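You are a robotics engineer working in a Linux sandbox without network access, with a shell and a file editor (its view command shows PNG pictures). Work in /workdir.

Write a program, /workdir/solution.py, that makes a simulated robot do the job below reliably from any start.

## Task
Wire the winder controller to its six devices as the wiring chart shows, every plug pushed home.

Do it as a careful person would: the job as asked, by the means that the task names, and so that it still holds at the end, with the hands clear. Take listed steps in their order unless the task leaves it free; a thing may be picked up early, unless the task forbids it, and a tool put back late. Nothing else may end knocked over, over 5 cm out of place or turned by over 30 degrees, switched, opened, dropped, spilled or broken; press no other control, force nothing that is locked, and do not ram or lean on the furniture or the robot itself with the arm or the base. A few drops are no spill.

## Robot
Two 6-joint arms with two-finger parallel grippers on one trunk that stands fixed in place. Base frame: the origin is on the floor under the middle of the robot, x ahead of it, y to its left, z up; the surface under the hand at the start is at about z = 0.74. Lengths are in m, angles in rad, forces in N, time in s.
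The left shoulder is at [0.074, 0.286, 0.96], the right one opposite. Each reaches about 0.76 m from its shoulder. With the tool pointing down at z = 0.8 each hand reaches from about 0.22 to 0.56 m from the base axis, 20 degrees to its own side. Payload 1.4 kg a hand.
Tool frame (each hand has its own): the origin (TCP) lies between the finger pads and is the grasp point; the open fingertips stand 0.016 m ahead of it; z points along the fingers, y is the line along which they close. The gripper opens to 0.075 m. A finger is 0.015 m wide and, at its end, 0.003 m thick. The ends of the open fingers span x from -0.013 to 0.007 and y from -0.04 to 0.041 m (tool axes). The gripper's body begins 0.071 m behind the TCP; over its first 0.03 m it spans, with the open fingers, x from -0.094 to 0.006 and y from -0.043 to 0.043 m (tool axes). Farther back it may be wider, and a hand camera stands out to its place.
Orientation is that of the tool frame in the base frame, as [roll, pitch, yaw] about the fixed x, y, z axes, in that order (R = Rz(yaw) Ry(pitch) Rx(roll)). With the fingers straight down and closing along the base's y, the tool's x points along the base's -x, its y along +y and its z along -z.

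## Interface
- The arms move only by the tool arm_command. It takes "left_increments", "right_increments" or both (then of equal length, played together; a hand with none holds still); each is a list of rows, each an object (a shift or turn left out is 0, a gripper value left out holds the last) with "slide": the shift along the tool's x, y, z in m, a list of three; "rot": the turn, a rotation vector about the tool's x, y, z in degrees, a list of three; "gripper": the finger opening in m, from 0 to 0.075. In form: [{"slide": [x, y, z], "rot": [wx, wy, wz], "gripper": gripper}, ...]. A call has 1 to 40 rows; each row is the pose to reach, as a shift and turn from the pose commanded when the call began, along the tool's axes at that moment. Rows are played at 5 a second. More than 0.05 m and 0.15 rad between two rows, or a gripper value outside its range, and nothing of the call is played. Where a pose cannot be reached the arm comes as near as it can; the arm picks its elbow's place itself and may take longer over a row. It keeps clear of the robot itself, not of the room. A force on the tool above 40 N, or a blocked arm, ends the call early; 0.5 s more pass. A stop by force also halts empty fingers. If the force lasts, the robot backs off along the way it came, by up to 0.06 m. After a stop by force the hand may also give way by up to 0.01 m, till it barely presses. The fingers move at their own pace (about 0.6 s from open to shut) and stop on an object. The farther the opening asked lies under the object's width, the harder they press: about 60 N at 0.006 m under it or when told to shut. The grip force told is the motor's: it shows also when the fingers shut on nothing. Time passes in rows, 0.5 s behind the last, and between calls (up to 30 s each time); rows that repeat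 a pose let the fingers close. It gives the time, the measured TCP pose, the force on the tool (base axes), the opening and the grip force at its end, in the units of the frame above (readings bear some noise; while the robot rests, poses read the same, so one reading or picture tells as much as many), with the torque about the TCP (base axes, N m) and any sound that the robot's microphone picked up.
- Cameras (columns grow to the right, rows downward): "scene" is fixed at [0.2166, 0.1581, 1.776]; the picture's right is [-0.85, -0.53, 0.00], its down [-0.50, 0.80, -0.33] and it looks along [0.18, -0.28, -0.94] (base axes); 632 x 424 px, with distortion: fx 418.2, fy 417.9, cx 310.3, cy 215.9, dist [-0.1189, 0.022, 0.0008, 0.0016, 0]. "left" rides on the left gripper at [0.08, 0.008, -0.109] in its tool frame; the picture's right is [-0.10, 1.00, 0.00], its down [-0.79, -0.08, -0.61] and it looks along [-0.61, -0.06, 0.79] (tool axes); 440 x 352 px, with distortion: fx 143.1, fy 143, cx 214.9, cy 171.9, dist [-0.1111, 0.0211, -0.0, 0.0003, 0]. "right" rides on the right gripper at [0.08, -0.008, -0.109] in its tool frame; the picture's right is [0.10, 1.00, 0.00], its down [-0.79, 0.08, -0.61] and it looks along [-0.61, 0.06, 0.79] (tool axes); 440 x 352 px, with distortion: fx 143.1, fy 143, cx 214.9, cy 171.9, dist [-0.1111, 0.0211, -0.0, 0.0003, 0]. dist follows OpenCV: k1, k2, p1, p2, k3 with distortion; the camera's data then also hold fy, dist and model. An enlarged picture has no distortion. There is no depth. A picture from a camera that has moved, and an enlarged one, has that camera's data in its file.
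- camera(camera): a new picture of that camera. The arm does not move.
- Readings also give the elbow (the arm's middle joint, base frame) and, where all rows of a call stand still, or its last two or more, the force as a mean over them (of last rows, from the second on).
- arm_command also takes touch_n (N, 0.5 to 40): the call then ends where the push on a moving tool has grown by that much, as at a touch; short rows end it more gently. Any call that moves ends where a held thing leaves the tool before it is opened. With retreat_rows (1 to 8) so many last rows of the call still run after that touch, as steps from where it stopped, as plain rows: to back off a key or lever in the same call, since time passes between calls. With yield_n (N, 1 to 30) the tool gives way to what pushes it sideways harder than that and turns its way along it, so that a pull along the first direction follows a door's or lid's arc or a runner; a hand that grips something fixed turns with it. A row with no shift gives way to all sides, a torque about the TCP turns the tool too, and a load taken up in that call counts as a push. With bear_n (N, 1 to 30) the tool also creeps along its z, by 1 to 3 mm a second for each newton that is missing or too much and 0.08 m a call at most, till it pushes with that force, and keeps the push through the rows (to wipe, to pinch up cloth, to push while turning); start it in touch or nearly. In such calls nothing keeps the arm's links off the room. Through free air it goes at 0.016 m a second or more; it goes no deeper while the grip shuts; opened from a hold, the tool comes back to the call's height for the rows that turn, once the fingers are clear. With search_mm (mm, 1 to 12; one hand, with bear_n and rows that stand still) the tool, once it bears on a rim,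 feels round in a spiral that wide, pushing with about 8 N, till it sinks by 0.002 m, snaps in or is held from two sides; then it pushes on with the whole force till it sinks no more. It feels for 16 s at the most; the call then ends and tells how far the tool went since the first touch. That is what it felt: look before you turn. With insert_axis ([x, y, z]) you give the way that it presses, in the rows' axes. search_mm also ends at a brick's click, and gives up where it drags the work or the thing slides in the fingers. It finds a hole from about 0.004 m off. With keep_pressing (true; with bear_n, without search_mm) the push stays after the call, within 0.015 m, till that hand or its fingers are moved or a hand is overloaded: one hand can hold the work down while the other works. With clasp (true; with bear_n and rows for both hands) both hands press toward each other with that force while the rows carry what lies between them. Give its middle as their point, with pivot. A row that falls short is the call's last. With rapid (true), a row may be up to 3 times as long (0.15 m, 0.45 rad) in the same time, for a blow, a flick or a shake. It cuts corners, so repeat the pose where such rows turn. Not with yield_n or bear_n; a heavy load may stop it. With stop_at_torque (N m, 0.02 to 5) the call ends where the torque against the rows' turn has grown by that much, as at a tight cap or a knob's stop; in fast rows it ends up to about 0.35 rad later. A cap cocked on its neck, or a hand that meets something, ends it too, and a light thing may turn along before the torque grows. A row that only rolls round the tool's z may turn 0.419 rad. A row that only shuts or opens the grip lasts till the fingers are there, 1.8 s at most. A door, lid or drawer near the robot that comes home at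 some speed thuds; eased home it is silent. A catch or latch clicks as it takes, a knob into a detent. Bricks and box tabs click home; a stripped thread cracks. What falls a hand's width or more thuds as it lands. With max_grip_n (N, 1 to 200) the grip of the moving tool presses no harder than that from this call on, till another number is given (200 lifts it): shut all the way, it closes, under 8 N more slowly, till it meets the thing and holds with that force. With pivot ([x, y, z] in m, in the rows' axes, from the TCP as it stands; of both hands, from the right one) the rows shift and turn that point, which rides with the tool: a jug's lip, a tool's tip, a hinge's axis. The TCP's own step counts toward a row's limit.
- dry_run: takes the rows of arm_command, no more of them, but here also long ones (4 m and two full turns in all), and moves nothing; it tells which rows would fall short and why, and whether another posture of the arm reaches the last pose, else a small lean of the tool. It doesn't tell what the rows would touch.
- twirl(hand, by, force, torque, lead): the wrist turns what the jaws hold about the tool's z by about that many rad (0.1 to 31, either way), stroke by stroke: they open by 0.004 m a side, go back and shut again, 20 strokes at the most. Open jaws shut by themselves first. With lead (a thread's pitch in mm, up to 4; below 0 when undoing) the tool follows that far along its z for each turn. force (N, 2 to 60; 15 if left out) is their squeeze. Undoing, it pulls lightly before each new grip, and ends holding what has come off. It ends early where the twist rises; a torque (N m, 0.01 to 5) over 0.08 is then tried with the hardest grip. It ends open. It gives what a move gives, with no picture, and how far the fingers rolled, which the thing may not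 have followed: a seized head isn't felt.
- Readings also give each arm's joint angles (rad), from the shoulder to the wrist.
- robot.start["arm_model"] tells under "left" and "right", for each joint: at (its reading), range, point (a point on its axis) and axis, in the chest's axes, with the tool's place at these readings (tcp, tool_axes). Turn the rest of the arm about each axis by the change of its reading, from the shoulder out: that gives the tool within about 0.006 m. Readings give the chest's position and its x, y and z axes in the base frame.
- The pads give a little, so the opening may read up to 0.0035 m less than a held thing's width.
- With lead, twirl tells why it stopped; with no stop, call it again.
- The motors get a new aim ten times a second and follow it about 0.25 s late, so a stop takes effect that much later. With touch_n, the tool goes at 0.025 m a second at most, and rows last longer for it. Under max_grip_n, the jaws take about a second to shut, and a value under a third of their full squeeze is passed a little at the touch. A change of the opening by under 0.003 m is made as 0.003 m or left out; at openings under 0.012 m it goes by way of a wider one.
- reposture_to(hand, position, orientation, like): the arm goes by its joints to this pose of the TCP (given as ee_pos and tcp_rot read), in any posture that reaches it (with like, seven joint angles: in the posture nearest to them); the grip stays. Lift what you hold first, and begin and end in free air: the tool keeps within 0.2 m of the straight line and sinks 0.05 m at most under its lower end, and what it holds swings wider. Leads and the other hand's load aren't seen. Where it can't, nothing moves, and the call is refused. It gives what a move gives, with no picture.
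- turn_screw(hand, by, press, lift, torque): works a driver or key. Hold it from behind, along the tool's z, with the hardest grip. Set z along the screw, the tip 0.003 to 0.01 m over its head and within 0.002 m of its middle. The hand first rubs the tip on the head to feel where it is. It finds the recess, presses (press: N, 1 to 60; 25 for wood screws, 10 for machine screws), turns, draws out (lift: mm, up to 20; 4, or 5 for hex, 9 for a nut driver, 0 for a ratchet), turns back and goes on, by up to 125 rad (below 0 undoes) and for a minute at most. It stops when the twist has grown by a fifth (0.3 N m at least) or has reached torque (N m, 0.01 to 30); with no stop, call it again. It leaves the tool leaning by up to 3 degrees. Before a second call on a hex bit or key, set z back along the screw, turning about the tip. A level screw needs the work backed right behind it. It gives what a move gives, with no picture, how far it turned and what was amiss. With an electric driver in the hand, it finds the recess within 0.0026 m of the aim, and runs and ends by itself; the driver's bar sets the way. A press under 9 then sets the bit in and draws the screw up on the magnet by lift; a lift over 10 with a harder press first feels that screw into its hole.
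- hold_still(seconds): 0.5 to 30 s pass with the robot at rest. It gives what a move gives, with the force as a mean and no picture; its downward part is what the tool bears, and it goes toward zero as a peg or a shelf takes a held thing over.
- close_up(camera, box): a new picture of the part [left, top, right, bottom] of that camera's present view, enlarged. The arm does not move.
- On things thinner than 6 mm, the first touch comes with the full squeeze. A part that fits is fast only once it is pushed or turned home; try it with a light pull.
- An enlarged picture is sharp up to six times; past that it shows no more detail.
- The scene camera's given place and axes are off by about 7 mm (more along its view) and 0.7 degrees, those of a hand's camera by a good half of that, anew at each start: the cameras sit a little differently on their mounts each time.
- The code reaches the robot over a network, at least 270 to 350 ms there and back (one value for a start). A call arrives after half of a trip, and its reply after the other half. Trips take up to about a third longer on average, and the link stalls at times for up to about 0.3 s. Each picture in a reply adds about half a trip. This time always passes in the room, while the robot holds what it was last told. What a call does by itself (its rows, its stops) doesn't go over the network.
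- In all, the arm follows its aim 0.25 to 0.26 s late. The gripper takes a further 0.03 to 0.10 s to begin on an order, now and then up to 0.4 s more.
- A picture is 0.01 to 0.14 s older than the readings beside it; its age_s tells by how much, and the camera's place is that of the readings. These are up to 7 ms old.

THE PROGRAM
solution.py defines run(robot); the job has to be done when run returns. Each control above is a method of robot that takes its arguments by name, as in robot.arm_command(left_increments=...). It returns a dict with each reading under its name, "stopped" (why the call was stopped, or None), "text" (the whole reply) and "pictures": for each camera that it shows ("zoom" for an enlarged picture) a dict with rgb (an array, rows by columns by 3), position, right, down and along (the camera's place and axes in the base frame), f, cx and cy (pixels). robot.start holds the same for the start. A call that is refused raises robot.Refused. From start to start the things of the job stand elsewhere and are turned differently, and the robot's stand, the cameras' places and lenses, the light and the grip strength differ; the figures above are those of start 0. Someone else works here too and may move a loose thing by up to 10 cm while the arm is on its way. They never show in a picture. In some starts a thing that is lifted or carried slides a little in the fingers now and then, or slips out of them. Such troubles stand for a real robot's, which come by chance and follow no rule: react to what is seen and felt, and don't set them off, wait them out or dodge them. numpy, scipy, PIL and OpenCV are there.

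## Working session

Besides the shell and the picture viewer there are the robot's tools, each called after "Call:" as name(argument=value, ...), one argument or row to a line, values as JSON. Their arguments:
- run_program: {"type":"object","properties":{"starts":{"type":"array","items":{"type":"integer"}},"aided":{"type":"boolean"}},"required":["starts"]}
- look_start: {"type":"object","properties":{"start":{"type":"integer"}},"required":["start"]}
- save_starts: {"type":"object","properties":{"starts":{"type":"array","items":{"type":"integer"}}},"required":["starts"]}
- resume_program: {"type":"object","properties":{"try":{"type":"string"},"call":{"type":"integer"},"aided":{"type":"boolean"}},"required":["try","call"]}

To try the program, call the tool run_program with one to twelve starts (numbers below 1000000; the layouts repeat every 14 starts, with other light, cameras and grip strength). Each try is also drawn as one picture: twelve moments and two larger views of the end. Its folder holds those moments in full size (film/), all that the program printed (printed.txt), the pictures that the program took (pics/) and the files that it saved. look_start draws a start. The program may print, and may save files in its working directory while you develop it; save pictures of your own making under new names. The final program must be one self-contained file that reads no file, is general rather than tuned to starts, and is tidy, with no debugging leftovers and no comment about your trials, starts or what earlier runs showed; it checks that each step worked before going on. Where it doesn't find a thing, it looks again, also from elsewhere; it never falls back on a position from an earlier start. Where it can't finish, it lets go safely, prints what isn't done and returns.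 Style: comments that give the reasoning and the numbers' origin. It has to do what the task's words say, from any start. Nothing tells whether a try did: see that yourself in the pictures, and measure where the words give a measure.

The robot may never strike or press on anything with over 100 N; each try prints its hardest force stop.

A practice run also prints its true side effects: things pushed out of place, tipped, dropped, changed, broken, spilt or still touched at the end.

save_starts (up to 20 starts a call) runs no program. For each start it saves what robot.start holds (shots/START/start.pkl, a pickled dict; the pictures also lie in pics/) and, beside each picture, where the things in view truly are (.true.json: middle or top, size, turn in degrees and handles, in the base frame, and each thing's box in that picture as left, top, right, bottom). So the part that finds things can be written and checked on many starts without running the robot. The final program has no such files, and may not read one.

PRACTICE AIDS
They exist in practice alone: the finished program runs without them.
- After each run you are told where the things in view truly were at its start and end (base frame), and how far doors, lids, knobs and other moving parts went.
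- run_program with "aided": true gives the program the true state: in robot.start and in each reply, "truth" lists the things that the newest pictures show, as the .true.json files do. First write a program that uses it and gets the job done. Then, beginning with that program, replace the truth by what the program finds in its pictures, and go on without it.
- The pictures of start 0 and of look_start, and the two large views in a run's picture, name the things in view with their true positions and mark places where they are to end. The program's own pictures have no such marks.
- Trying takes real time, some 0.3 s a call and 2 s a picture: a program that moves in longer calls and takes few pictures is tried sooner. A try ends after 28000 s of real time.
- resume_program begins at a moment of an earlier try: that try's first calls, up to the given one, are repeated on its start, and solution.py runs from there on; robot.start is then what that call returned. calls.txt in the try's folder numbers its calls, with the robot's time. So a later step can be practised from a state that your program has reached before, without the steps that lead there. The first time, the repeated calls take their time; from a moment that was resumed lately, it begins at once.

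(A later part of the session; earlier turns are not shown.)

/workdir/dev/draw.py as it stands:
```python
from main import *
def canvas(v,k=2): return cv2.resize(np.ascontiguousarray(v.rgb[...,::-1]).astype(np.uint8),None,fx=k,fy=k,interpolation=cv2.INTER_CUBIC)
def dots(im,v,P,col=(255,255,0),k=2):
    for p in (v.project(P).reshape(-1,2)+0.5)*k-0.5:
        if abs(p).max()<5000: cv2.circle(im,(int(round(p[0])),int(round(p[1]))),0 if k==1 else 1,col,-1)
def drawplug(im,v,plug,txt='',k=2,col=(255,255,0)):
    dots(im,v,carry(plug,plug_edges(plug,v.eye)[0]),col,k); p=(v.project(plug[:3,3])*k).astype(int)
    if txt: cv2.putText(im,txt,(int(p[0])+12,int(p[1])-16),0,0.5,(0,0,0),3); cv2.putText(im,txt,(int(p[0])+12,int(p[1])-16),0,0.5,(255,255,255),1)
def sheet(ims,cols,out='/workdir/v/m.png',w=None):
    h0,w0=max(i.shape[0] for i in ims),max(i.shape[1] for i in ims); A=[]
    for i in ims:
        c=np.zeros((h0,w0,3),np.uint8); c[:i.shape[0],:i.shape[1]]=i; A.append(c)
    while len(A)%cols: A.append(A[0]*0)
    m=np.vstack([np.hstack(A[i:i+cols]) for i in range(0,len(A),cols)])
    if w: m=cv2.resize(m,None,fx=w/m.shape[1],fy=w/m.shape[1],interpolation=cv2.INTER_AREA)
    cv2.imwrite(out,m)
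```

```bash
cd /workdir && cat src/60_bench.py src/70_job.py; cat solution.py; cat dev/devrun.py dev/ck.py dev/rec.py dev/build.sh
```

```text
# ---- Looking round and getting about -------------------------------------------------------
# The controller stands ahead of the robot and the devices to both sides: the inward heading of each row.
ROW_HEADING = {"controller": 0.0, "left": rad(90), "right": rad(-90)}
BENCH_MIDDLE = np.array([0.39, -0.08, SOCKET_Z])   # the middle of the hands' reach, as the survey's first aim


class Bench:
    """What is known of the bench, and the moves that keep clear of it."""

    def __init__(self, robot):
        self.robot = robot
        self.left, self.right = self.arms = [Arm(robot, side) for side in ("left", "right")]
        self.cell = Cell(self.arms)
        self.lying = {colour: [] for colour in COLOURS}    # frames of the loose plugs that have been seen
        self.seated = {}                                   # (row, place in the row) -> colour

    def socket(self, name):
        return self.cell.sockets(name[0])[name[1]]

    def fixed(self, but=None):
        plugs = [(seat(self.socket(name)), *PLUG_BOX) for name in self.seated if name != but]
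        return Boxes([SHOULDER_PLATE, *furniture(self.cell), *plugs])

    def travel(self, arm, goal, opening=None, held=None):
        """Takes the hand to a pose by the shortest of some ways that keeps clear; held: the plug in the tool frame."""
        other = self.arms[arm is self.left]
        if not other.parked and goal is not arm.rest:
            self.park(other)
        points = hand_points(arm, max(arm.width, opening or 0))
        if held is not None:
            points = np.concatenate([points, carry(held, PLUG_POINTS)])
        # Loose plugs and cords reach up to 25 mm over the bench.
        obstacles = Boxes([*self.fixed().boxes, (np.eye(4), (-1, -2, 0), (2, 2, BENCH_Z + 0.02))])
        start = arm.tool
        ends = obstacles.clearance(np.array([start, goal]), points)
        best = math.inf, None
        for rise, by_joints, detour in itertools.product((0, 0.03, 0.07, 0.12, 0.2), (False, True), (0, 0.05, 0.12)):
            height = min(start[2, 3], goal[2, 3]) + rise
            first, last = (shifted(end, UP * max(0.0, height - end[2, 3])) for end in (start, goal))
            middle = between(first, last, 0.5)
            middle = shifted(middle, detour * unit((BENCH_MIDDLE - 0.05 * AHEAD - middle[:3, 3]) * [1, 1, 0]))
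            vias = [first, *([middle] if detour else []), last, goal]
            length = sum(gap(a, b)[0] for a, b in zip([start, *vias], vias)) + 0.02 * by_joints
            if length < best[0]:
                path = arm.path(vias, 0.04, by_joints)
                cost = length + self.way_cost(arm, path, obstacles, points, ends)
                best = min(best, (cost, path), key=lambda item: item[0])
        if best[0] > 50:
            raise Trouble(f"no clear way for the {arm.side} hand")
        if not arm.run(best[1], opening):
            raise Trouble(f"the {arm.side} hand was stopped on its way: {arm.reply['stopped']}")
        arm.resync()

    @staticmethod
    def way_cost(arm, path, obstacles, points, ends):
        """In m of detour. Near its ends a way need have no more room than they have."""
        path = np.concatenate([[arm.solve(arm.tool)], path])
        steps = np.abs(np.diff(path, axis=0)).max()
        tools = arm.reached(np.linspace(path[:-1], path[1:], 3)[1:].swapaxes(0, 1).reshape(-1, 6))
        if steps > 0.5 or arm.room(tools).min() < min(0.01, arm.room(arm.tool) - 0.01):
            return 100.0
        away = norm(tools[:, None, :3, 3] - [arm.tool[:3, 3], tools[-1, :3, 3]])
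        wanted = np.minimum(0.03, (ends + 0.3 * away).min(1) - 0.002)
        lack = np.maximum(wanted - obstacles.clearance(tools, points), 0).max()
        return 100.0 if lack > 0.018 else 20 * lack + max(0.0, steps - 0.2)

    def park(self, arm):
        self.travel(arm, arm.rest)
        arm.parked = True

    def view_of(self, arm, point, heading, slant, distance, zoom):
        """A picture of a point from a slant, with the fingers open; None where the arm cannot get there."""
        tool = arm.viewpoint(point, heading, slant, distance)
        if tool is None:
            return None
        self.travel(arm, tool, FULL_OPEN)
        return arm.look(point, zoom)

    def find_row(self, arm, row, slant, distance, zoom):
        """Looks till a picture shows the row whole: again at the rings it saw, else along the bench for some."""
        heading = ROW_HEADING[row]
        inward, along = level(heading), level(heading + rad(90))
        first = (self.cell.row_frame(row)[:3, 3] if row in self.cell.rows
                 else BENCH_MIDDLE + inward * (0.14 if row == "controller" else 0.34))
        aims = [first + a * inward + b * along for a, b in ((0, 0), (0, 0.1), (0, -0.1), (0.1, 0), (-0.1, 0))]
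        for attempt in range(8):
            aim = aims.pop(0) if aims else first
            view = self.view_of(arm, aim, heading + rad(12 * (attempt // 2 % 3) * (-1) ** attempt),
                                rad(slant), distance, zoom * 0.95 ** attempt)
            if view is not None:
                if row in self.cell.add(view):
                    return view
                rings = [carry(view.camera, ring[1]) for ring in view.rings if ring[0] == row]
                if rings:                          # their middle lies toward the missing ones, as seen from the aim
                    aims.insert(0, np.r_[(1.5 * np.mean(rings, 0) - 0.5 * aim)[:2], SOCKET_Z])
        raise Trouble(f"the {row} sockets were not found")

    def survey(self):
        """Each hand looks at all three rows; the sockets and both arms' errors are fitted to what they saw."""
        # Row, swing off its heading and slant (degrees), distance, zoom. A swung look need not show the row whole.
        looks = {self.right: [("controller", 0, 62, 0.36, 1.9), ("controller", 20, 52, 0.3, 2), ("right", 0, 52, 0.3, 2),
                              ("right", 30, 48, 0.28, 2), ("left", 0, 60, 0.4, 2.4)],
                 self.left: [("right", 0, 62, 0.45, 3), ("controller", -20, 62, 0.34, 1.9), ("left", 0, 46, 0.3, 2),
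                             ("left", -35, 50, 0.3, 2)]}
        for arm in looks:
            tips = []
            for row, swing, slant, distance, zoom in looks[arm]:
                if swing == 0:
                    self.find_row(arm, row, slant, distance, zoom)
                elif view := self.view_of(arm, self.cell.row_frame(row)[:3, 3], ROW_HEADING[row] + rad(swing),
                                          rad(slant), distance, zoom):
                    self.cell.add(view)
                if len(tips) < 3:
                    tips.append(arm.look(carry(arm.tool, finger_apexes(0).mean(0)), 4))
            rays = find_apexes(tips)
            if rays is not None:
                self.cell.apexes[arm] = finger_apexes(tips[0].width), rays
        misfit = self.cell.fit()
        for view in self.cell.views:
            self.note_plugs(view)
        print(f"survey: misfit {misfit:.2f}", {row: np.round(numbers, 3).tolist() for row, numbers in self.cell.rows.items()})

    def loose_count(self, colour):
        return 2 - list(self.seated.values()).count(colour)

    def note_plugs(self, view):
        """Brings the list of loose plugs up to date with what a view shows."""
        hidden = hull_mask(view, self.fixed().solids()[1:], 1)

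        def in_sight(plug):
            pixels = view.project(carry(plug, [[TAIL, 0, 0], [0, 0, 0], [NUT_FRONT, 0, 0]]))
            covered = pick_pixels(view, hidden | masks_of(view)["fingers"], pixels, outside=True)
            return not covered.any() and norm(plug[:3, 3] - view.eye) < 0.42

        view.plugs = {}
        for colour in filter(self.loose_count, COLOURS):
            found = [fit_lying(view, plug)[0] for score, plug in find_plugs(view, colour, hidden) if score > 0.75]
            unseen = [old for old in self.lying[colour]
                      if not in_sight(old) and all(gap(old, plug)[0] > 0.03 for plug in found)]
            view.plugs[colour], self.lying[colour] = found, (found + unseen)[:self.loose_count(colour)]

    def look_down(self, aim, swing=0.0, slant=rad(12)):
        """Notes the plugs round a place on the bench, with the hand that is out if that can get over it."""
        for arm in sorted(self.arms, key=lambda arm: arm.parked):
            view = self.view_of(arm, aim, heading_of(aim - arm.chain.point[0]) + swing, slant, 0.32, 2)
            if view is not None:
                return self.note_plugs(view)

    def scan(self, enough, near=BENCH_MIDDLE, thorough=False):
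        """Looks over the bench, nearest places first, till enough is known; thorough: farther out and from aside."""
        middle = self.cell.row_frame("controller")[:3, 3] * [1, 1, 0] + LYING_Z * UP
        passes = [((-0.29, -0.1), (0.27, 0.0, -0.27), 0.0, 12)]
        if thorough:
            passes += [((-0.33, -0.15, 0.05), (0.36, 0.12, -0.12, -0.36), 40, 22), ((-0.29, -0.1), (0.27, 0.0, -0.27), -40, 30)]
        for backs, sides, swing, slant in passes:
            aims = [middle + [back, side, 0] for back in backs for side in sides]
            while aims and not enough():
                near = aims.pop(int(np.argmin(norm(np.array(aims) - near))))
                self.look_down(near, rad(swing), rad(slant))

# ---- Wiring ------------------------------------------------------------------------------
LEAD_SPAN = CORD_LENGTH - 2 * TAIL                 # between the middles of a taut lead's plugs
PIN_LENGTH = PIN_TIP - NUT_FRONT
HELD_WIDTH = 0.0135, 0.0165                        # the 16 mm barrel reads 15; a cord caught beside it adds 2.5
IN_HAND_SPREAD = np.array([0.004, 0.0007, 0.002, 0.1, 0.03])     # flat pads leave a plug free in their plane only


class Job(Bench):
    def __init__(self, robot):
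        super().__init__(robot)
        self.push_force = 16.0                     # N; raised to what the plugs turn out to need

    def loose(self, but):
        return Boxes([(plug, *PLUG_BOX) for plugs in self.lying.values() for plug in plugs if plug is not but])

    def plan(self, colour, name):
        """The cheapest (cost, arm, plug, grasp) that takes a plug of the colour straight into the socket."""
        socket, fixed, plans = self.socket(name), self.fixed(), []
        for arm in self.arms:
            pushes = {}
            for grasp in GRASPS:
                if grasp.tilt not in pushes and not grasp.flipped:
                    pushes[grasp.tilt] = push_cost(arm, socket, grasp.hold, fixed)[0] + abs(grasp.tilt - rad(35)) / rad(15)
            pushes = np.array([pushes[grasp.tilt] + 100 * grasp.flipped for grasp in GRASPS])
            for plug in self.lying[colour] if pushes.min() < 50 else []:
                costs = take_costs(arm, plug, fixed, self.loose(plug)) + pushes
                # The nearer end leaves the lead lying straight, and changing hands takes time.
                extra = gap(plug, socket)[0] / 0.1 + 1.0 * arm.parked
                plans.append((costs.min() + extra, arm, plug, GRASPS[costs.argmin()]))
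        return min(plans, key=lambda plan: plan[0], default=(math.inf, None, None, None))

    def take(self, arm, colour, plug, grasp):
        """Picks a plug up and gives its frame in the tool's; None if it turns out to lie elsewhere."""
        self.travel(arm, shifted(plug @ grasp.take, HOVER), 0.045)
        view = arm.look(plug[:3, 3], 3.5)
        self.note_plugs(view)
        DEBUG(view, "hover", plug=(view.plugs[colour] or [plug])[0])
        near = [other for other in view.plugs[colour] if gap(plug, other)[0] < 0.015 and gap(plug, other)[1] < rad(15)]
        if not near:
            self.lying[colour] = [other for other in self.lying[colour] if other is not plug]
            return None
        plug = near[0]
        tool = plug @ grasp.take
        arm.follow([shifted(tool, HOVER / 2), tool, tool], grasp.opening, step=0.01)
        short = arm.tool[2, 3] - tool[2, 3]
        print("  down", np.round((arm.tool - tool)[:3, 3] * 1000, 1), "plug", np.round(plug[:3, 3] * 1000, 1))
        if short < 0.005:
            arm.grip(0.0)
        if short >= 0.005 or not HELD_WIDTH[0] < arm.width < HELD_WIDTH[1]:
            width = arm.width
            DEBUG(arm.look(plug[:3, 3], 3.5), "bad grip")
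            self.let_go(arm, UP)
            raise Trouble(f"the fingers did not close on the {colour} plug alone ({width:.4f}, {short:.4f})")
        self.lying[colour] = [other for other in self.lying[colour] if other is not plug]
        self.lost = plug[:3, 3]
        arm.follow([shifted(arm.tool, HOVER)], step=0.02)
        return self.held_plug(arm, colour, inverse(grasp.hold))[0]

    def held_plug(self, arm, colour, held, point=None):
        """Looks how the plug lies in the fingers: its frame in the tool's, and the view."""
        expected = arm.tool @ held
        view = arm.look(expected[:3, 3] if point is None else point, 4)
        plug, share = fit_plug(view, expected, expected, IN_HAND_SPREAD)
        moved = inverse(expected) @ plug
        print("  in hand", np.round(moved[:3, 3] * 1000, 1), np.round(np.degrees(turn_vector(moved[:3, :3])), 1), f"{share:.2f}", arm.width)
        DEBUG(view, "held", plug=plug)
        if arm.width < HELD_WIDTH[0]:
            self.lost = expected[:3, 3]
            raise Trouble(f"the {colour} plug slipped out of the fingers")
        return inverse(view.tool) @ plug, view

    def let_go(self, arm, way):
        """Opens the fingers with no load on them, and draws the hand back."""
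        here = arm.tool
        arm.grip(0.028)
        arm.follow([shifted(here, 0.045 * way)], step=0.025)
        arm.resync()

    def insert(self, arm, colour, name, held):
        """Pushes the held plug home and lets go of it."""
        socket = self.socket(name)
        cost, roll = push_cost(arm, socket, inverse(held), self.fixed())
        if cost > 50:
            raise Trouble(f"the {colour} plug cannot be pushed home as it is held")

        def tool_at(depth):
            """The tool's pose with the pin's tip so far inside the socket."""
            return seat(socket) @ back_by(PIN_LENGTH - np.asarray(depth)) @ rolled(roll) @ inverse(held)

        def tip():
            return carry(inverse(socket) @ arm.tool @ held, PIN_TIP * AHEAD)

        def press(tools, forces):
            path = arm.solve(np.asarray(tools))
            done = arm.run(path, winding=arm.winding(path, held[:3, 3], np.outer(forces, socket[:3, 0])))
            print(f"  press {forces[-1]:.0f}: tip", np.round(tip() * 1000, 1), "F", np.round(arm.force @ socket[:3, :3], 1), arm.heard, arm.reply["stopped"] or "")
            return done

        self.travel(arm, tool_at(PIN_LENGTH - LEAD_IN), held=held)
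        for radius in (0.003, 0.004, 0.003, 0.005):
            arm.follow([tool_at(-0.008)], step=0.01)
            held, view = self.held_plug(arm, colour, held, socket[:3, 3])
            plug = view.tool @ held
            seen, score = fit_socket(view, name[0], socket, finger_mask(view) | hull_mask(view, plug_solids(plug), 1))
            print("  socket", np.round((inverse(socket) @ seen)[:3, 3] * 1000, 1), f"{score:.2f}", "tip", np.round(tip() * 1000, 1))
            DEBUG(view, "near", plug=plug, socket=seen)
            if score > 0.7:
                socket = seen
            # A spiral out and back in, bearing lightly on the face, lets the pin drop into the hole.
            count = round(radius / 0.000125)
            turns = np.arange(count) * 2 * math.pi / 7
            radii = radius * np.interp(np.arange(count), [-1, 0.75 * count, count - 1], [0, 1, 0])
            spiral = shifted(tool_at(0.005), apply(socket[:3, :3], radii[:, None] * np.column_stack([0 * turns, np.cos(turns), np.sin(turns)])))
            press([tool_at(-0.003), tool_at(0.001), *spiral, *[tool_at(0.008)] * 2], [0, 1.5, *[3] * count, 8, 8])
            if tip()[0] > 0.0075:
                for force in (self.push_force, self.push_force + 3, self.push_force + 6, self.push_force + 10):
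                    if not press([tool_at(PIN_LENGTH)] * 3, [force] * 3) or "snap" in arm.heard:
                        break
            # A light pull: a plug that is home stays, any other comes out.
            press([tool_at(0.002)] * 3, [0.0] * 3)
            if tip()[0] > 0.008:
                self.seated[name] = colour
                self.let_go(arm, -arm.tool[:3, 2])
                return
            arm.follow([tool_at(-0.025)], step=0.02)
        raise Trouble(f"the {colour} plug did not go home")

    def drag(self, colour, moved):
        """Guesses where the lead's other plug lies after this one was moved."""
        for k, plug in enumerate(self.lying[colour]):
            away = (plug[:3, 3] - moved) * [1, 1, 0]
            if norm(away) > LEAD_SPAN:
                self.lying[colour][k] = frame(plug[:3, 3] - away + LEAD_SPAN * unit(away), unit(away))

    def connect(self, colour, name):
        """Gets a plug of the colour home in the socket, trying again after anything that goes wrong."""
        self.lost = BENCH_MIDDLE
        for attempt in range(8):
            self.scan(lambda: self.lying[colour], self.lost, thorough=True)
            cost, arm, plug, grasp = self.plan(colour, name)
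            if cost > 50:
                print("NO PLAN", colour, name, [np.round(p[:3, 3], 3) for p in self.lying[colour]])
                return
            print(colour, name, arm.side, f"cost {cost:.1f}", np.round(np.degrees([grasp.tilt, grasp.roll, grasp.swing])), np.round(plug[:2, 3], 3),
                  round(math.degrees(heading_of(plug[:3, 0]))), "t", arm.reply["time"])
            self.lost = plug[:3, 3]
            try:
                held = self.take(arm, colour, plug, grasp)
                if held is not None:
                    self.insert(arm, colour, name, held)
                    self.drag(colour, seat(self.socket(name))[:3, 3])
                    return
            except Trouble as trouble:
                print("TROUBLE", trouble)
                if arm.width < 0.02:
                    self.let_go(arm, UP)
import sys
sys.path.insert(0,'/workdir/dev')
from devrun import *
def run(robot):
    robot=rec.Rec(robot); rec.quiet()
    J=Job(robot); J.survey(); print({c:len(p) for c,p in J.lying.items()})
    J.scan(lambda: all(len(p)==2 for p in J.lying.values())); print({c:[np.round(q[:2,3],3).tolist() for q in p] for c,p in J.lying.items()})
    ck.save(J,'survey')
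    order=sorted(COLOURS,key=lambda c:-np.mean([p[0,3] for p in J.lying[c]] or [0]))
    for c in order[:2]:
        k,row,j=CH[c]
        J.connect(c,(row,j)); ck.save(J,c+'1'); J.connect(c,('controller',k)); ck.save(J,c+'2')
import sys
sys.path.insert(0,'/workdir/dev')
import main
from main import *
import rec,pickle,ck
np.set_printoptions(precision=4,suppress=True,linewidth=250)
_f=[None]
def DEBUG(v,tag,**k):
    if _f[0] is None: _f[0]=open('views.pkl','wb')
    pickle.dump((tag,v.rgb.astype(np.uint8),v.camera,v.tool,v.f,v.centre,v.width,k),_f[0]); _f[0].flush()
main.DEBUG=DEBUG
CH={'yellow':(0,'left',2),'orange':(1,'left',0),'purple':(2,'left',1),'white':(3,'right',0),'blue':(4,'right',1),'red':(5,'right',2)}
import pickle,os,numpy as np
def save(job,name):
    r=job.robot; job.robot=None
    for a in job.arms: a.robot=None
    views=job.cell.views; job.cell.views=[]
    pickle.dump(job,open(name+'.ck','wb')); job.cell.views=views
    job.robot=r
    for a in job.arms: a.robot=r
    print('checkpoint',name,'after call',getattr(r,'n',None))
def load(path,robot):
    job=pickle.load(open(path,'rb')); job.robot=robot
    for a in job.arms: a.robot=robot
    return job
import pickle,sys,time,zlib
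class Rec:
    """Records every call and reply."""
    def __init__(s,robot,name='calls.pkl'):
        s._r=robot; s.start=robot.start; s.Refused=robot.Refused; s.n=0; s._f=open(name,'wb'); pickle.dump(('start',{},robot.start,0),s._f)
    def __getattr__(s,k):
        if k.startswith('__'): raise AttributeError(k)
        def f(**kw):
            t=time.time(); r=getattr(s._r,k)(**kw); s.n+=1
            pickle.dump((k,kw,r,time.time()-t),s._f); s._f.flush(); return r
        return f
def load(path):
    out=[]; f=open(path,'rb')
    while True:
        try: out.append(pickle.load(f))
        except Exception: return out
def quiet():
    sys.stdout=open('log.txt','w',buffering=1)
#!/bin/sh
cd /workdir; cat src/*.py > dev/main.py
```

```bash
cd /workdir && cat src/30_rings.py src/35_cell.py; cat dev/showv.py dev/mont.py; ls runs runs/015_start0 runs/015_start0/film; cat runs/015_start0/log.txt | head -80
```

```text
# ---- Sockets -----------------------------------------------------------------------------
CIRCLE = np.linspace(0, 2 * math.pi, 48, endpoint=False)


def ellipse_points(ellipse, scale):
    """Points round an OpenCV ellipse; scale may be an array, which adds a first axis."""
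    middle, (a, b), angle = ellipse
    spokes = np.column_stack([a / 2 * np.cos(CIRCLE), b / 2 * np.sin(CIRCLE)]) @ turn(UP, rad(angle))[:2, :2].T
    return middle + np.multiply.outer(scale, spokes)


def ellipse_misfit(ellipse, points):
    middle, (a, b), angle = ellipse
    local = (points - middle) @ turn(UP, rad(angle))[:2, :2]
    return np.abs(np.hypot(local[:, 0] * 2 / a, local[:, 1] * 2 / b) - 1)


def ring_kind(grey, ellipse):
    """+1 for a controller's ring, -1 for a device's, else 0.

    The controller's is dark from 0.70 of its radius outward, on a light panel and round a dark hole.
    A device's is light from 0.52 of its radius outward, on a darker face and round a dark middle.
    """
    hole, middle, inner, band, outer, rim, round_about = sample(
        grey, ellipse_points(ellipse, np.array([0.3, 0.43, 0.58, 0.76, 0.85, 1.09, 1.17])))
    if (np.mean(round_about > 1.4 * outer + 5) > 0.9 and np.mean(inner > 1.2 * outer + 5) > 0.85
            and np.median(hole) < 0.8 * np.median(inner)):
        return 1
    if (np.mean(band > 1.1 * rim + 5) > 0.8 and np.mean(band > 1.2 * middle + 5) > 0.9
            and np.median(inner) > 0.75 * np.median(band) and np.median(band) > 60):
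        return -1
    return 0


def circle_pose(rays):
    """Middle and the two possible normals of the unit circle on whose cone the rays lie."""
    mean = unit(rays.mean(0))
    across = unit(np.cross(mean, ACROSS))
    axes = np.array([across, np.cross(mean, across), mean])
    local = rays @ axes.T
    size = local[:, 0].std()
    x, y = local[:, 0] / local[:, 2] / size, local[:, 1] / local[:, 2] / size
    a, b, c, d, e, f = np.linalg.svd(np.column_stack([x * x, x * y, y * y, x, y, np.ones_like(x)]))[2][-1]
    cone = np.array([[a, b / 2, d / 2 * size], [b / 2, c, e / 2 * size], [d / 2 * size, e / 2 * size, f * size ** 2]])
    (low, mid, high), vectors = np.linalg.eigh(cone * np.sign(a))
    if not low < 0 < mid:
        return []
    along, wide = vectors[:, 0] * np.sign(vectors[2, 0]), vectors[:, 2]
    g, h = math.sqrt((high - mid) / (high - low)), math.sqrt((mid - low) / (high - low))
    return [((s * g * low * wide + h * high * along) @ axes / math.sqrt(-high * low), (s * g * wide + h * along) @ axes)
            for s in (1, -1)]


def find_rings(view):
    """Whole socket rings in a picture: (row, middle, inward normal), the last two in the camera's axes."""
    # The blue channel parts the white rings from the yellow device too.
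    grey = cv2.GaussianBlur(view.rgb @ np.float32([0.2, 0.2, 0.6]), (0, 0), 0.7)
    found = []
    for threshold in range(25, 215, 12):
        for contour in cv2.findContours((grey > threshold).astype(np.uint8), cv2.RETR_LIST, cv2.CHAIN_APPROX_NONE)[0]:
            if 28 < len(contour) < 1000:
                ellipse = cv2.fitEllipse(contour)
                short, long = sorted(ellipse[1])
                if short > max(9, 0.35 * long) and \
                        ellipse_misfit(ellipse, contour[:, 0]).max() * short / 2 < 1 + 0.02 * short:
                    found.append((ring_kind(grey, ellipse), ellipse))
    rings, taken = [], []
    # The light inside of a controller's ring looks like a device's ring, so the controller's come first.
    for kind, ellipse in sorted((item for item in found if item[0]), key=lambda item: -item[0]):
        if any(math.dist(ellipse[0], other) < min(ellipse[1]) / 2 for other in taken):
            continue
        taken.append(ellipse[0])
        for _ in range(2):
            spokes = ellipse_points(ellipse, np.linspace(0.84, 1.16, 33))
            slope = kind * np.gradient(sample(grey, spokes), axis=0)
            weight = np.maximum(slope - 0.5 * slope.max(0), 0)[..., None] + 1e-9
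            edge = (spokes * weight).sum(0) / weight.sum(0)
            keep = np.ones(len(edge), bool)
            for _ in range(3):
                ellipse = cv2.fitEllipse(edge[keep].astype(np.float32))
                misfit = ellipse_misfit(ellipse, edge)
                keep = misfit < max(3 * np.median(misfit), 0.005)
        poses = circle_pose(view.rays(edge[keep]))
        if not poses or not view.inside(edge, 2).all():
            continue
        # Sockets are level, which settles the normal; where it points tells the row.
        middle, normal = min(poses, key=lambda item: abs(view.camera[2, :3] @ item[1]))
        inward = view.camera[:3, :3] @ normal
        row = "controller" if inward[0] > 0.8 else "left" if inward[1] > 0.8 else "right" if inward[1] < -0.8 else None
        if row and (kind > 0) == (row == "controller") and abs(inward[2]) < 0.25:
            middle = middle * RING_RADIUS[row]
            if abs(carry(view.camera, middle)[2] - SOCKET_Z) < 0.045:
                rings.append((row, middle, normal))
    return rings


def find_apexes(views):
    """Lines of sight to the two fingertips, from pictures of them before different backgrounds."""
    view = views[0]
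    light = np.max([cv2.GaussianBlur(other.rgb.max(2), (0, 0), 0.8) for other in views], 0)
    apexes = carry(view.tool, finger_apexes(view.width))
    millimetre = 0.001 / view.pixel_size(apexes[0])
    # The fingers are the dark things that come in from the picture's lower edge.
    finger, background = np.percentile(light, [5, 60])
    dark = cv2.morphologyEx((light < finger + 0.25 * (background - finger)).astype(np.uint8), cv2.MORPH_OPEN,
                            np.ones((3, 3)))
    labels = cv2.connectedComponents(dark)[1]
    rows, columns = np.nonzero(np.isin(labels, labels[-1]) & (dark > 0))
    pixels = []
    for column, row in view.project(apexes):
        near = np.hypot(columns - column, rows - row) < 15 * millimetre
        if not near.any():
            return None
        end = near & (rows < rows[near].min() + 1.5 * millimetre)
        pixels.append([columns[end].mean(), rows[near].min() - 0.5])
    return view.rays(pixels)


class Cell:
    """The twelve sockets, fitted together with both arms' errors to all rings seen.

    A row of sockets is a straight level line, given by its middle's x and y and its inward heading, and by
    how much blur changes its rings' size.
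    """

    def __init__(self, arms):
        self.arms = arms
        self.rows, self.views, self.apexes = {}, [], {}

    def row_frame(self, row):
        x, y, heading, _ = self.rows[row]
        return pose(turn(UP, heading), [x, y, SOCKET_Z])

    def sockets(self, row):
        """Socket frames (x inward) from left to right, as one faces them."""
        places = ((ROW_COUNT[row] - 1) / 2 - np.arange(ROW_COUNT[row])) * ROW_PITCH[row]
        return self.row_frame(row) @ pose(np.eye(3), np.outer(places, ACROSS))

    def add(self, view):
        """Takes in the rings of a view; tells the rows that it shows whole."""
        view.rings, whole = find_rings(view), []
        for row, count in ROW_COUNT.items():
            rings = [ring for ring in view.rings if ring[0] == row]
            if len(rings) == count:
                whole.append(row)
                middle, normal = np.mean([ring[1:] for ring in rings], 0)
                self.rows.setdefault(row, [*carry(view.camera, middle)[:2], heading_of(view.camera[:3, :3] @ normal), 0])
        self.views.append(view)
        return whole

    def sightings(self, arm, partial):
        """(view, row, socket, middle, normal) for each ring whose socket is certain."""
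        found = []
        for view in (view for view in self.views if view.arm is arm):
            for row in self.rows:
                sockets = self.sockets(row)
                rings = sorted((ring for ring in view.rings if ring[0] == row),
                               key=lambda ring: -carry(view.camera, ring[1]) @ sockets[0, :3, 1])
                for k, (_, middle, normal) in enumerate(rings):
                    distances = norm(sockets[:, :3, 3] - carry(view.camera, middle))
                    if len(rings) == len(sockets):
                        found.append((view, row, k, middle, normal))
                    elif partial and distances.min() < 0.02:
                        found.append((view, row, distances.argmin(), middle, normal))
        return found

    def misfits(self, numbers, seen):
        """Takes the numbers on. The unit is a usual misfit: 0.5 mm across the line of sight, 2 mm along it, 2 degrees."""
        *errors, rows = np.split(numbers, len(USUAL_ERROR) * np.arange(1, len(self.arms) + 1))
        self.rows = dict(zip(self.rows, rows.reshape(-1, 4)))
        for arm, error in zip(self.arms, errors):
            arm.take_error(error)
        frames = {row: self.sockets(row) for row in self.rows}
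        parts = [(error - USUAL_ERROR) / ERROR_SPREAD for error in errors]
        parts.append(np.array([row[3] for row in self.rows.values()]) / 0.01)
        for arm, (*state, rows, sockets, middles, normals) in seen.items():
            cameras = arm.corrected(*state) @ arm.mount_error
            local = inverse(cameras) @ [frames[row][k] for row, k in zip(rows, sockets)]
            miss, sight = local[:, :3, 3] - middles * [[1 + self.rows[row][3]] for row in rows], unit(middles)
            parts += [(miss - 0.75 * sight * dot(sight, miss)[:, None]) / 0.0005, np.cross(local[:, :3, 0], normals) / rad(2)]
        for arm, (apexes, rays) in self.apexes.items():
            parts.append((unit(carry(inverse(arm.camera_in_tool), apexes)) - rays) / 0.001)
        return np.concatenate([part.ravel() for part in parts])

    def fit(self):
        """Whole rows first, as they need no calibration to be told apart; then all rings. Gives the rms misfit."""
        for partial in (False, True):
            seen = {arm: [np.array(column) for column in zip(*((*view.state, *rest) for view, *rest in found))]
                    for arm in self.arms if (found := self.sightings(arm, partial))}
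            numbers = fit_numbers(lambda numbers: self.misfits(numbers, seen),
                                  np.concatenate([*(arm.error for arm in self.arms), *self.rows.values()]), 5)
            misfits = self.misfits(numbers, seen)
            for view in self.views:
                view.arm.place(view)
        return float(np.sqrt(np.mean(misfits ** 2)))


import sys,pickle; sys.path.insert(0,'/workdir/dev')
from draw import *
def mk(rec):
    tag,rgb,cam,tool,f,c,w,k=rec
    v=View.__new__(View); v.rgb=rgb.astype(np.float32); v.camera,v.tool,v.f,v.centre,v.width,v.dist=cam,tool,f,c,w,np.zeros(5); return tag,v,k
def show(recs,cols=3,w=1600,out='/workdir/v/m.png'):
    ims=[]
    for r in recs:
        tag,v,k=mk(r); im=canvas(v)
        if 'plug' in k: drawplug(im,v,k['plug'])
        if 'socket' in k:
            for r_ in (0.0056,0.0094,0.0132,0.0177): dots(im,v,carry(k['socket'],surface(0,r_,CIRCLE)),(255,0,255))
        cv2.putText(im,tag,(5,25),0,0.9,(255,255,0),2); ims.append(im)
    sheet(ims,cols,out,w)
if __name__=='__main__':
    import rec; V=rec.load(sys.argv[1]); a=sys.argv[2:]; V=[(f'{i} '+v[0],*v[1:]) for i,v in enumerate(V)]
    sel=a[1] if len(a)>1 else ':'
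    V=V[slice(*[int(x) if x else None for x in sel.split(':')])] if ':' in sel else [V[int(x)] for x in sel.split(',')] if sel[0].isdigit() else [v for v in V if sel in v[0]]
    show(V,int(a[0]) if a else 3)
import sys,cv2,numpy as np,os
# mont.py out cols width files...
out,cols,w=sys.argv[1],int(sys.argv[2]),int(sys.argv[3]); a=[]
for f in sys.argv[4:]:
    im=cv2.imread(f); h=int(w*0.8); s=min(w/im.shape[1],h/im.shape[0]); im=cv2.resize(im,None,fx=s,fy=s,interpolation=cv2.INTER_AREA if s<1 else cv2.INTER_CUBIC)
    c=np.zeros((h,w,3),np.uint8); c[:im.shape[0],:im.shape[1]]=im[:h,:w]; cv2.putText(c,os.path.basename(f)[:-4],(3,14),0,0.5,(255,255,0),1); a.append(c)
while len(a)%cols: a.append(a[0]*0)
cv2.imwrite(out,np.vstack([np.hstack(a[i:i+cols]) for i in range(0,len(a),cols)]))
runs:
002_start0
003_start0
004_start0
004_start3
005_start0
006_start0
006_start8
007_start0
007_start3
007_start5
007_start9
008_start10
008_start2
009_start0
010_start0
011_start0
012_start0
013_start0
014_start0
015_start0
015_start5

runs/015_start0:
blue1.ck
blue2.ck
calls.pkl
calls.txt
film
film.png
log.txt
pics
printed.txt
purple1.ck
purple2.ck
solution.py
survey.ck
views.pkl

runs/015_start0/film:
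00_0s.png
01_25s.png
02_37s.png
03_59s.png
04_72s.png
05_95s.png
06_108s.png
07_132s.png
08_149s.png
09_182s.png
10_203s.png
11_236s.png
survey: misfit 0.55 {'controller': [0.568, -0.103, -0.009, -0.004], 'right': [0.42, -0.442, -1.586, -0.006], 'left': [0.425, 0.238, 1.575, -0.002]}
{'red': 2, 'orange': 0, 'yellow': 1, 'blue': 2, 'purple': 1, 'white': 1}
{'red': [[0.311, 0.105], [0.291, -0.36]], 'orange': [[0.319, 0.206], [0.362, -0.256]], 'yellow': [[0.402, 0.046], [0.443, -0.417]], 'blue': [[0.518, -0.294], [0.541, 0.183]], 'purple': [[0.462, 0.004], [0.568, -0.454]], 'white': [[0.4, 0.194], [0.416, -0.271]]}
checkpoint survey after call 32
blue ('right', 1) right cost 4.3 [35.  8. 12.] [ 0.518 -0.294] -97 t 31.4
  down [-0.3 -1.3 -0.8] plug [ 512.6 -288.1  750.2]
  in hand [-1.  -0.2  1.5] [ 0.  -1.4 -0.1] 0.81 0.0149
  in hand [-0.2 -0.3 -0. ] [0.  0.7 0.1] 0.88 0.0148
  socket [ 0.  -0.8  0.8] 0.93 tip [-8.2 -1.9 -2.1]
  press 8: tip [10.3  0.5  1.2] F [-7.3  2.4 -1.9]  
  press 16: tip [17.8  0.4  2. ] F [-15.4  -2.    0.1] snap 
  press 0: tip [11.1 -0.5  0.4] F [ 5.8 -3.4 -2.6]  
checkpoint blue1 after call 47
blue ('controller', 4) right cost 2.4 [35.  0.  0.] [0.511 0.031] 79 t 95.3
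  down [-1.8  0.8  1.3] plug [511.3  32.8 750.4]
  in hand [-0.7 -0.2 -1.2] [ 0.  -0.5  0. ] 0.87 0.0149
  in hand [-0.2  0.2  0.4] [0.  0.5 0.1] 0.96 0.0149
  socket [ 0.  -0.8  2. ] 0.98 tip [-9.4  1.1 -1. ]
  press 8: tip [ 8.2 -0.7  2.3] F [-14.5  -1.1   0.5]  
  press 16: tip [15.4 -1.1  3.7] F [-24.9  -1.1   2.2] snap 
  press 0: tip [10.6  0.7  1. ] F [ 7.8  1.8 -3.7]  
checkpoint blue2 after call 61
purple ('left', 1) right cost 2.9 [35.  0.  0.] [0.466 0.007] 103 t 126.9
  down [-0.9  0.9  0.9] plug [465.4   7.8 749.6]
  in hand [-1.4 -0.1 -0.6] [-0.  -0.2 -0.1] 0.84 0.0149
  in hand [ 0.2 -0.1  0.1] [-0.   0.1  0.1] 0.88 0.0149
  socket [0. 1. 1.] 0.94 tip [-10.6  -1.6   2.6]
  press 8: tip [ 4.2 -1.6  0.8] F [-8.6 -0.5 -0.2]  
  press 0: tip [-0.8  0.1 -4.4] F [ 5.4 -4.9 -1.4]  
  in hand [ 1.2 -0.3  0.1] [-0.  -0.4  0.3] 0.82 0.0149
  socket [ 0.  -0.2  0.4] 0.98 tip [-6.9 -3.2  9.1]
  press 8: tip [10.8  1.2  2.2] F [-15.5   4.8   0. ]  
  press 16: tip [18.3  2.3  4.5] F [-18.7   2.6   0.1] snap 
  press 0: tip [11.3 -0.5  1.1] F [ 2.2 -0.6 -2.4]  
checkpoint purple1 after call 80
purple ('controller', 2) right cost 3.6 [40.  0. 12.] [ 0.514 -0.231] -73 t 172.2
  down [ 0.1  0.3 13.6] plug [ 511.6 -235.1  750.2]
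TROUBLE the fingers did not close on the purple plug alone (0.0304, 0.0136)
purple ('controller', 2) right cost 3.7 [40.  0. 24.] [ 0.512 -0.235] -74 t 183.0
  down [ 2.7  1.1 17.7] plug [ 511.6 -235.6  750.8]
TROUBLE the fingers did not close on the purple plug alone (0.0371, 0.0177)
purple ('controller', 2) right cost 3.7 [40.  0. 24.] [ 0.512 -0.236] -74 t 190.7
  down [ 1.5 -1.8 15.8] plug [ 511.5 -235.4  750.4]
TROUBLE the fingers did not close on the purple plug alone (0.0369, 0.0158)
purple ('controller', 2) right cost 3.7 [40.  0. 24.] [ 0.512 -0.235] -74 t 198.2
  down [-0.6  0.1 17.5] plug [ 511.3 -235.3  750.3]
TROUBLE the fingers did not close on the purple plug alone (0.0365, 0.0175)
purple ('controller', 2) right cost 3.7 [40.  0. 24.] [ 0.511 -0.235] -74 t 205.9
  down [-1.3 -1.5 16. ] plug [ 511.4 -235.3  750.3]
TROUBLE the fingers did not close on the purple plug alone (0.0373, 0.0160)
purple ('controller', 2) right cost 3.7 [40.  0. 24.] [ 0.511 -0.235] -74 t 213.6
  down [-0.5 -1.3 15.4] plug [ 511.3 -235.5  750.2]
TROUBLE the fingers did not close on the purple plug alone (0.0369, 0.0154)
purple ('controller', 2) right cost 3.7 [40.  0. 24.] [ 0.511 -0.235] -74 t 220.9
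  down [-0.4 -1.2 16.1] plug [ 511.3 -235.2  750.3]
TROUBLE the fingers did not close on the purple plug alone (0.0365, 0.0161)
purple ('controller', 2) right cost 3.7 [40.  0. 24.] [ 0.511 -0.235] -74 t 228.2
  down [ 0.4 -1.  16.6] plug [ 511.2 -235.4  750.3]
TROUBLE the fingers did not close on the purple plug alone (0.0373, 0.0166)
checkpoint purple2 after call 130
```

View /workdir/start0/pics/000_scene.png

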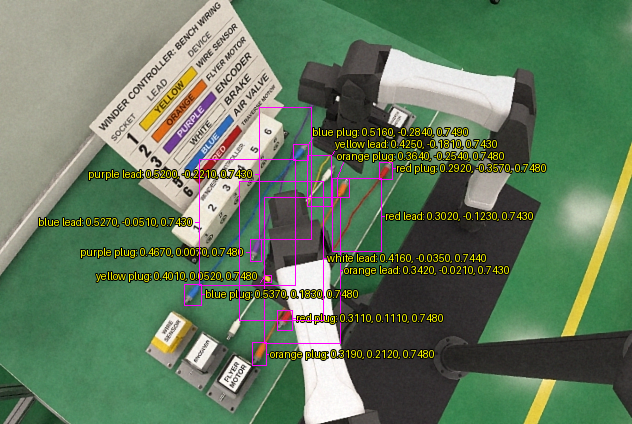

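View /workdir/runs/015_start0/film.png

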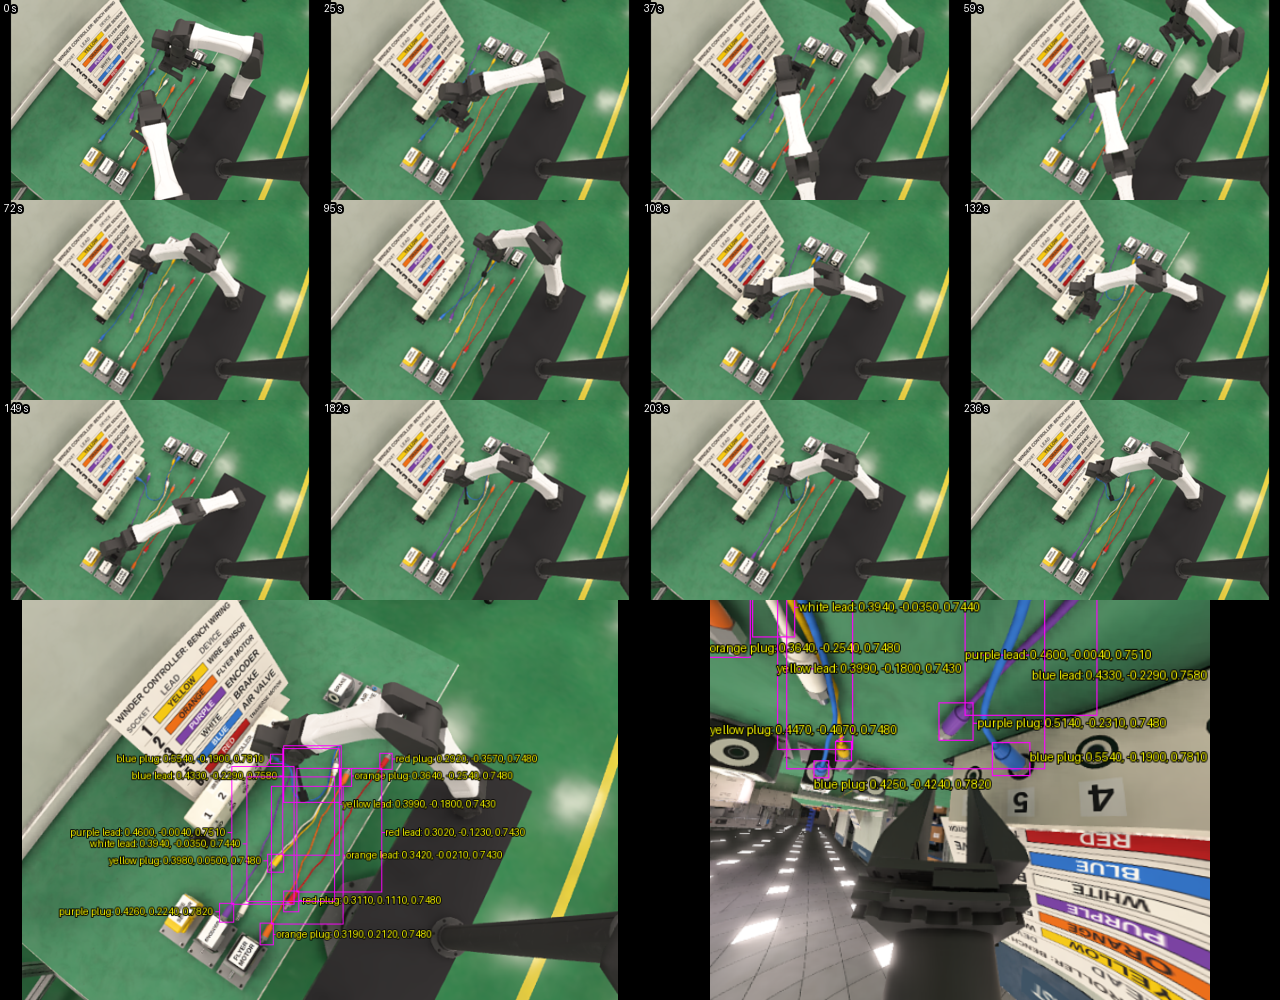

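```bash
cd /workdir && cat runs/015_start5/log.txt | head -70; cat runs/015_start0/printed.txt | tail -30; cat runs/015_start0/calls.txt | sed -n 1,82p | cut -c1-120
```

```text
survey: misfit 0.65 {'controller': [0.525, -0.059, -0.015, -0.004], 'right': [0.374, -0.401, -1.589, -0.0], 'left': [0.383, 0.284, 1.573, 0.001]}
{'red': 2, 'orange': 0, 'yellow': 0, 'blue': 1, 'purple': 2, 'white': 1}
{'red': [[0.234, -0.333], [0.255, 0.133]], 'orange': [[0.292, -0.226], [0.278, 0.242]], 'yellow': [[0.342, -0.258]], 'blue': [[0.441, -0.27], [0.516, 0.195]], 'purple': [[0.499, -0.349], [0.441, 0.11]], 'white': [[0.389, -0.252], [0.417, 0.216]]}
checkpoint survey after call 39
blue ('right', 1) right cost 3.4 [35.  0. 24.] [ 0.441 -0.27 ] -101 t 76.0
  down [-1.  -0.6 -0.1] plug [ 442.6 -266.4  748.4]
  in hand [ 1.7 -0.4  0.5] [ 0.  -2.   0.5] 0.75 0.015
  in hand [ 0.1 -0.5  0.2] [0.  0.1 0.2] 0.87 0.015
  socket [ 0.  -0.4 -0.4] 0.95 tip [-9.1  0.  -1.1]
  press 8: tip [6.8 2.2 1.3] F [-9.9  2.5 -1.5]  
  press 0: tip [ 3.5 -0.4  0.5] F [ 1.2 -1.9  2.1]  
  in hand [ 1.5 -1.1  0.1] [ 0. -0.  0.] 0.87 0.015
  socket [ 0.  -0.4  0.2] 0.94 tip [-7.5 -1.2 -1.6]
  press 8: tip [7.5 2.4 0.8] F [-8.3  3.3  0.2]  
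  press 0: tip [4.  0.4 0.2] F [ 2.2 -1.7  0.9]  
  in hand [-0.  -0.5  0.4] [-0.   0.2 -0.1] 0.83 0.015
  socket [0.  0.2 0. ] 0.95 tip [-8.5 -2.  -0.9]
  press 8: tip [ 1.8  0.5 -2. ] F [-10.6   2.   -1.4]  
  press 0: tip [-1.5 -1.2 -0.2] F [ 0.8 -3.5 -0.7]  
  in hand [ 0.6 -0.8  0.2] [ 0.  -0.2  0.1] 0.85 0.015
  socket [ 0.  -0.2  0. ] 0.95 tip [-8.4 -1.2 -0.9]
  press 8: tip [7.3 2.5 0.4] F [-10.4   0.3   0. ]  
  press 0: tip [ 4.2  0.2 -0.1] F [ 4.1 -4.9  1.2]  
TROUBLE the blue plug did not go home
blue ('right', 1) right cost 12.8 [ 35. -22.   0.] [0.516 0.195] 87 t 140.8
blue ('right', 1) right cost 9.0 [ 35. -15.   0.] [0.497 0.101] 71 t 155.3
  down [-0.5 -1.2  1.2] plug [487.8 109.  749.7]
  in hand [ 0.9  1.  -1. ] [-0.  -0.7 -0.4] 0.86 0.015
  in hand [ 0.8 -0.3  0.3] [-0.  -0.2  1.2] 0.89 0.015
  socket [ 0.  -0.4 -0.4] 0.96 tip [-8.7  0.3 -0.3]
  press 8: tip [7.8 2.1 1.1] F [-10.5   1.9  -0.6]  
  press 16: tip [15.6  3.1  1.6] F [-16.6   1.5  -1.2] snap 
  press 0: tip [ 9.3 -0.4  0.7] F [ 4.5 -3.2 -1.5]  
checkpoint blue1 after call 89
blue ('controller', 4) right cost 5.8 [35. -8. 24.] [ 0.367 -0.373] -76 t 223.6
  down [-0.7 -3.7 22.3] plug [ 371.4 -369.8  748.7]
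TROUBLE the fingers did not close on the blue plug alone (0.0368, 0.0223)
blue ('controller', 4) right cost 4.7 [ 35.  -8. -12.] [ 0.371 -0.37 ] -71 t 233.2
blue ('controller', 4) right cost 4.6 [ 35.  -8. -12.] [ 0.372 -0.371] -70 t 243.3
blue ('controller', 4) right cost 4.7 [ 35.  -8. -12.] [ 0.373 -0.372] -71 t 255.5
blue ('controller', 4) right cost 4.4 [35.  0.  0.] [ 0.373 -0.371] -70 t 267.8
  down [1.4 0.2 1. ] plug [ 371.3 -369.8  748.5]
  in hand [-0.7 -0.5  0. ] [-0.  -0.4  0.7] 0.92 0.0153
TROUBLE the right hand was stopped on its way: stopped in row 3 (right hand): the force on the tool passed its limit at 56 N (the readings are from after the stop); the commanded pose is now the measured one
blue ('controller', 4) right cost 4.2 [40.  0. 12.] [ 0.373 -0.366] -70 t 288.9
  down [ 1.7 -0.4  0.9] plug [ 372.4 -364.7  748.5]
  in hand [-0.2 -0.3 -0.8] [ 0.   1.8 -0. ] 0.83 0.015
  in hand [ 0.6 -0.1  0.9] [-0.  -2.1  0. ] 0.74 0.015
  socket [0.  0.  0.6] 0.98 tip [-8.8  1.2  0.9]
  press 8: tip [ 7.2 -0.2  3.1] F [-14.6  -1.4   3.6]  
  press 0: tip [4.4 1.1 2.1] F [ 4.3  2.1 -0.6]  
  in hand [-0.2  0.   1.4] [ 0.  -2.2  0.5] 0.73 0.015
  socket [ 0.   0.  -0.2] 0.99 tip [-9.3  2.2  0.2]
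  press 8: tip [ 1.   0.4 -3.2] F [-15.2  -1.4   2.2]  
  press 0: tip [-1.4  1.9 -3.9] F [ 4.   2.6 -1.8]  
  in hand [-0.1  0.1 -0.1] [ 0.  -0.9 -0. ] 0.68 0.015
  socket [ 0.   0.2 -0.2] 0.98 tip [-8.7  0.8  0.3]
  press 8: tip [ 0.4  0.1 -2.6] F [-16.3  -2.8   4.4]  
  press 0: tip [-2.3  1.  -3.9] F [ 2.1  0.6 -3.4]  
  in hand [ 0.8 -0.   0. ] [ 0.   0.5 -0.3] 0.71 0.015
  socket [0. 0. 0.] 0.98 tip [-8.8  1.1 -1.1]
  press 8: tip [ 0.4 -0.6 -4.9] F [-15.   -1.5   1.8]  
  press 0: tip [-2.1 -0.  -5.2] F [ 2.8  2.4 -0.9]  
TROUBLE the blue plug did not go home
blue ('controller', 4) right cost 4.8 [35. 15. 12.] [ 0.489 -0.183] -82 t 356.9
blue ('controller', 4) right cost 7.1 [40. 15. 12.] [ 0.495 -0.176] -80 t 367.3
checkpoint blue2 after call 178
purple ('left', 1) right cost 2.6 [35.  0.  0.] [0.437 0.114] 91 t 373.0
  down [-1.   0.5  0.4] plug [431.6 118.5 748.7]
  in hand [-0.4  0.2 -0.2] [-0.  -0.6  0.2] 0.87 0.015
1 3.3 s arm_command
2 6.2 s arm_command
3 6.5 s close_up
4 7.1 s close_up
5 9.3 s arm_command
6 9.7 s close_up
7 10.3 s close_up
8 15.4 s arm_command
9 15.8 s close_up
10 16.4 s close_up
11 18.8 s arm_command
12 19.1 s close_up
13 25.4 s arm_command
14 25.9 s close_up
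15 31.4 s arm_command
16 37.1 s arm_command
17 37.4 s close_up
18 38.0 s close_up
19 41.9 s arm_command
20 42.3 s close_up
21 42.8 s close_up
22 48.0 s arm_command
23 48.3 s close_up
24 48.9 s close_up
25 51.7 s arm_command
26 52.1 s close_up
27 58.6 s arm_command
28 59.0 s close_up
29 61.5 s arm_command
30 61.9 s close_up
31 64.9 s arm_command
32 65.3 s close_up
33 69.0 s arm_command
34 72.5 s arm_command
35 72.8 s close_up
36 75.4 s arm_command
37 76.6 s arm_command
38 78.1 s arm_command
39 78.5 s close_up
40 80.8 s arm_command
41 82.3 s arm_command
42 82.7 s close_up
43 89.4 s arm_command
44 90.8 s arm_command
45 92.7 s arm_command
46 94.1 s arm_command
47 95.3 s arm_command
48 102.3 s arm_command
49 102.6 s close_up
50 104.9 s arm_command
51 106.2 s arm_command
52 107.7 s arm_command
53 108.0 s close_up
54 112.1 s arm_command
55 113.7 s arm_command
56 114.1 s close_up
57 120.8 s arm_command
58 122.4 s arm_command
59 124.5 s arm_command
60 125.7 s arm_command
61 126.9 s arm_command
62 132.0 s arm_command
63 132.4 s close_up
64 135.0 s arm_command
65 136.3 s arm_command
66 137.8 s arm_command
67 138.1 s close_up
68 140.6 s arm_command
69 142.1 s arm_command
70 142.4 s close_up
71 149.0 s arm_command
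72 150.7 s arm_command
73 151.9 s arm_command
74 153.3 s arm_command
75 153.7 s close_up
76 162.0 s arm_command
77 163.6 s arm_command
78 165.5 s arm_command
79 167.2 s arm_command
80 168.4 s arm_command
81 172.2 s arm_command
82 172.5 s close_up
```

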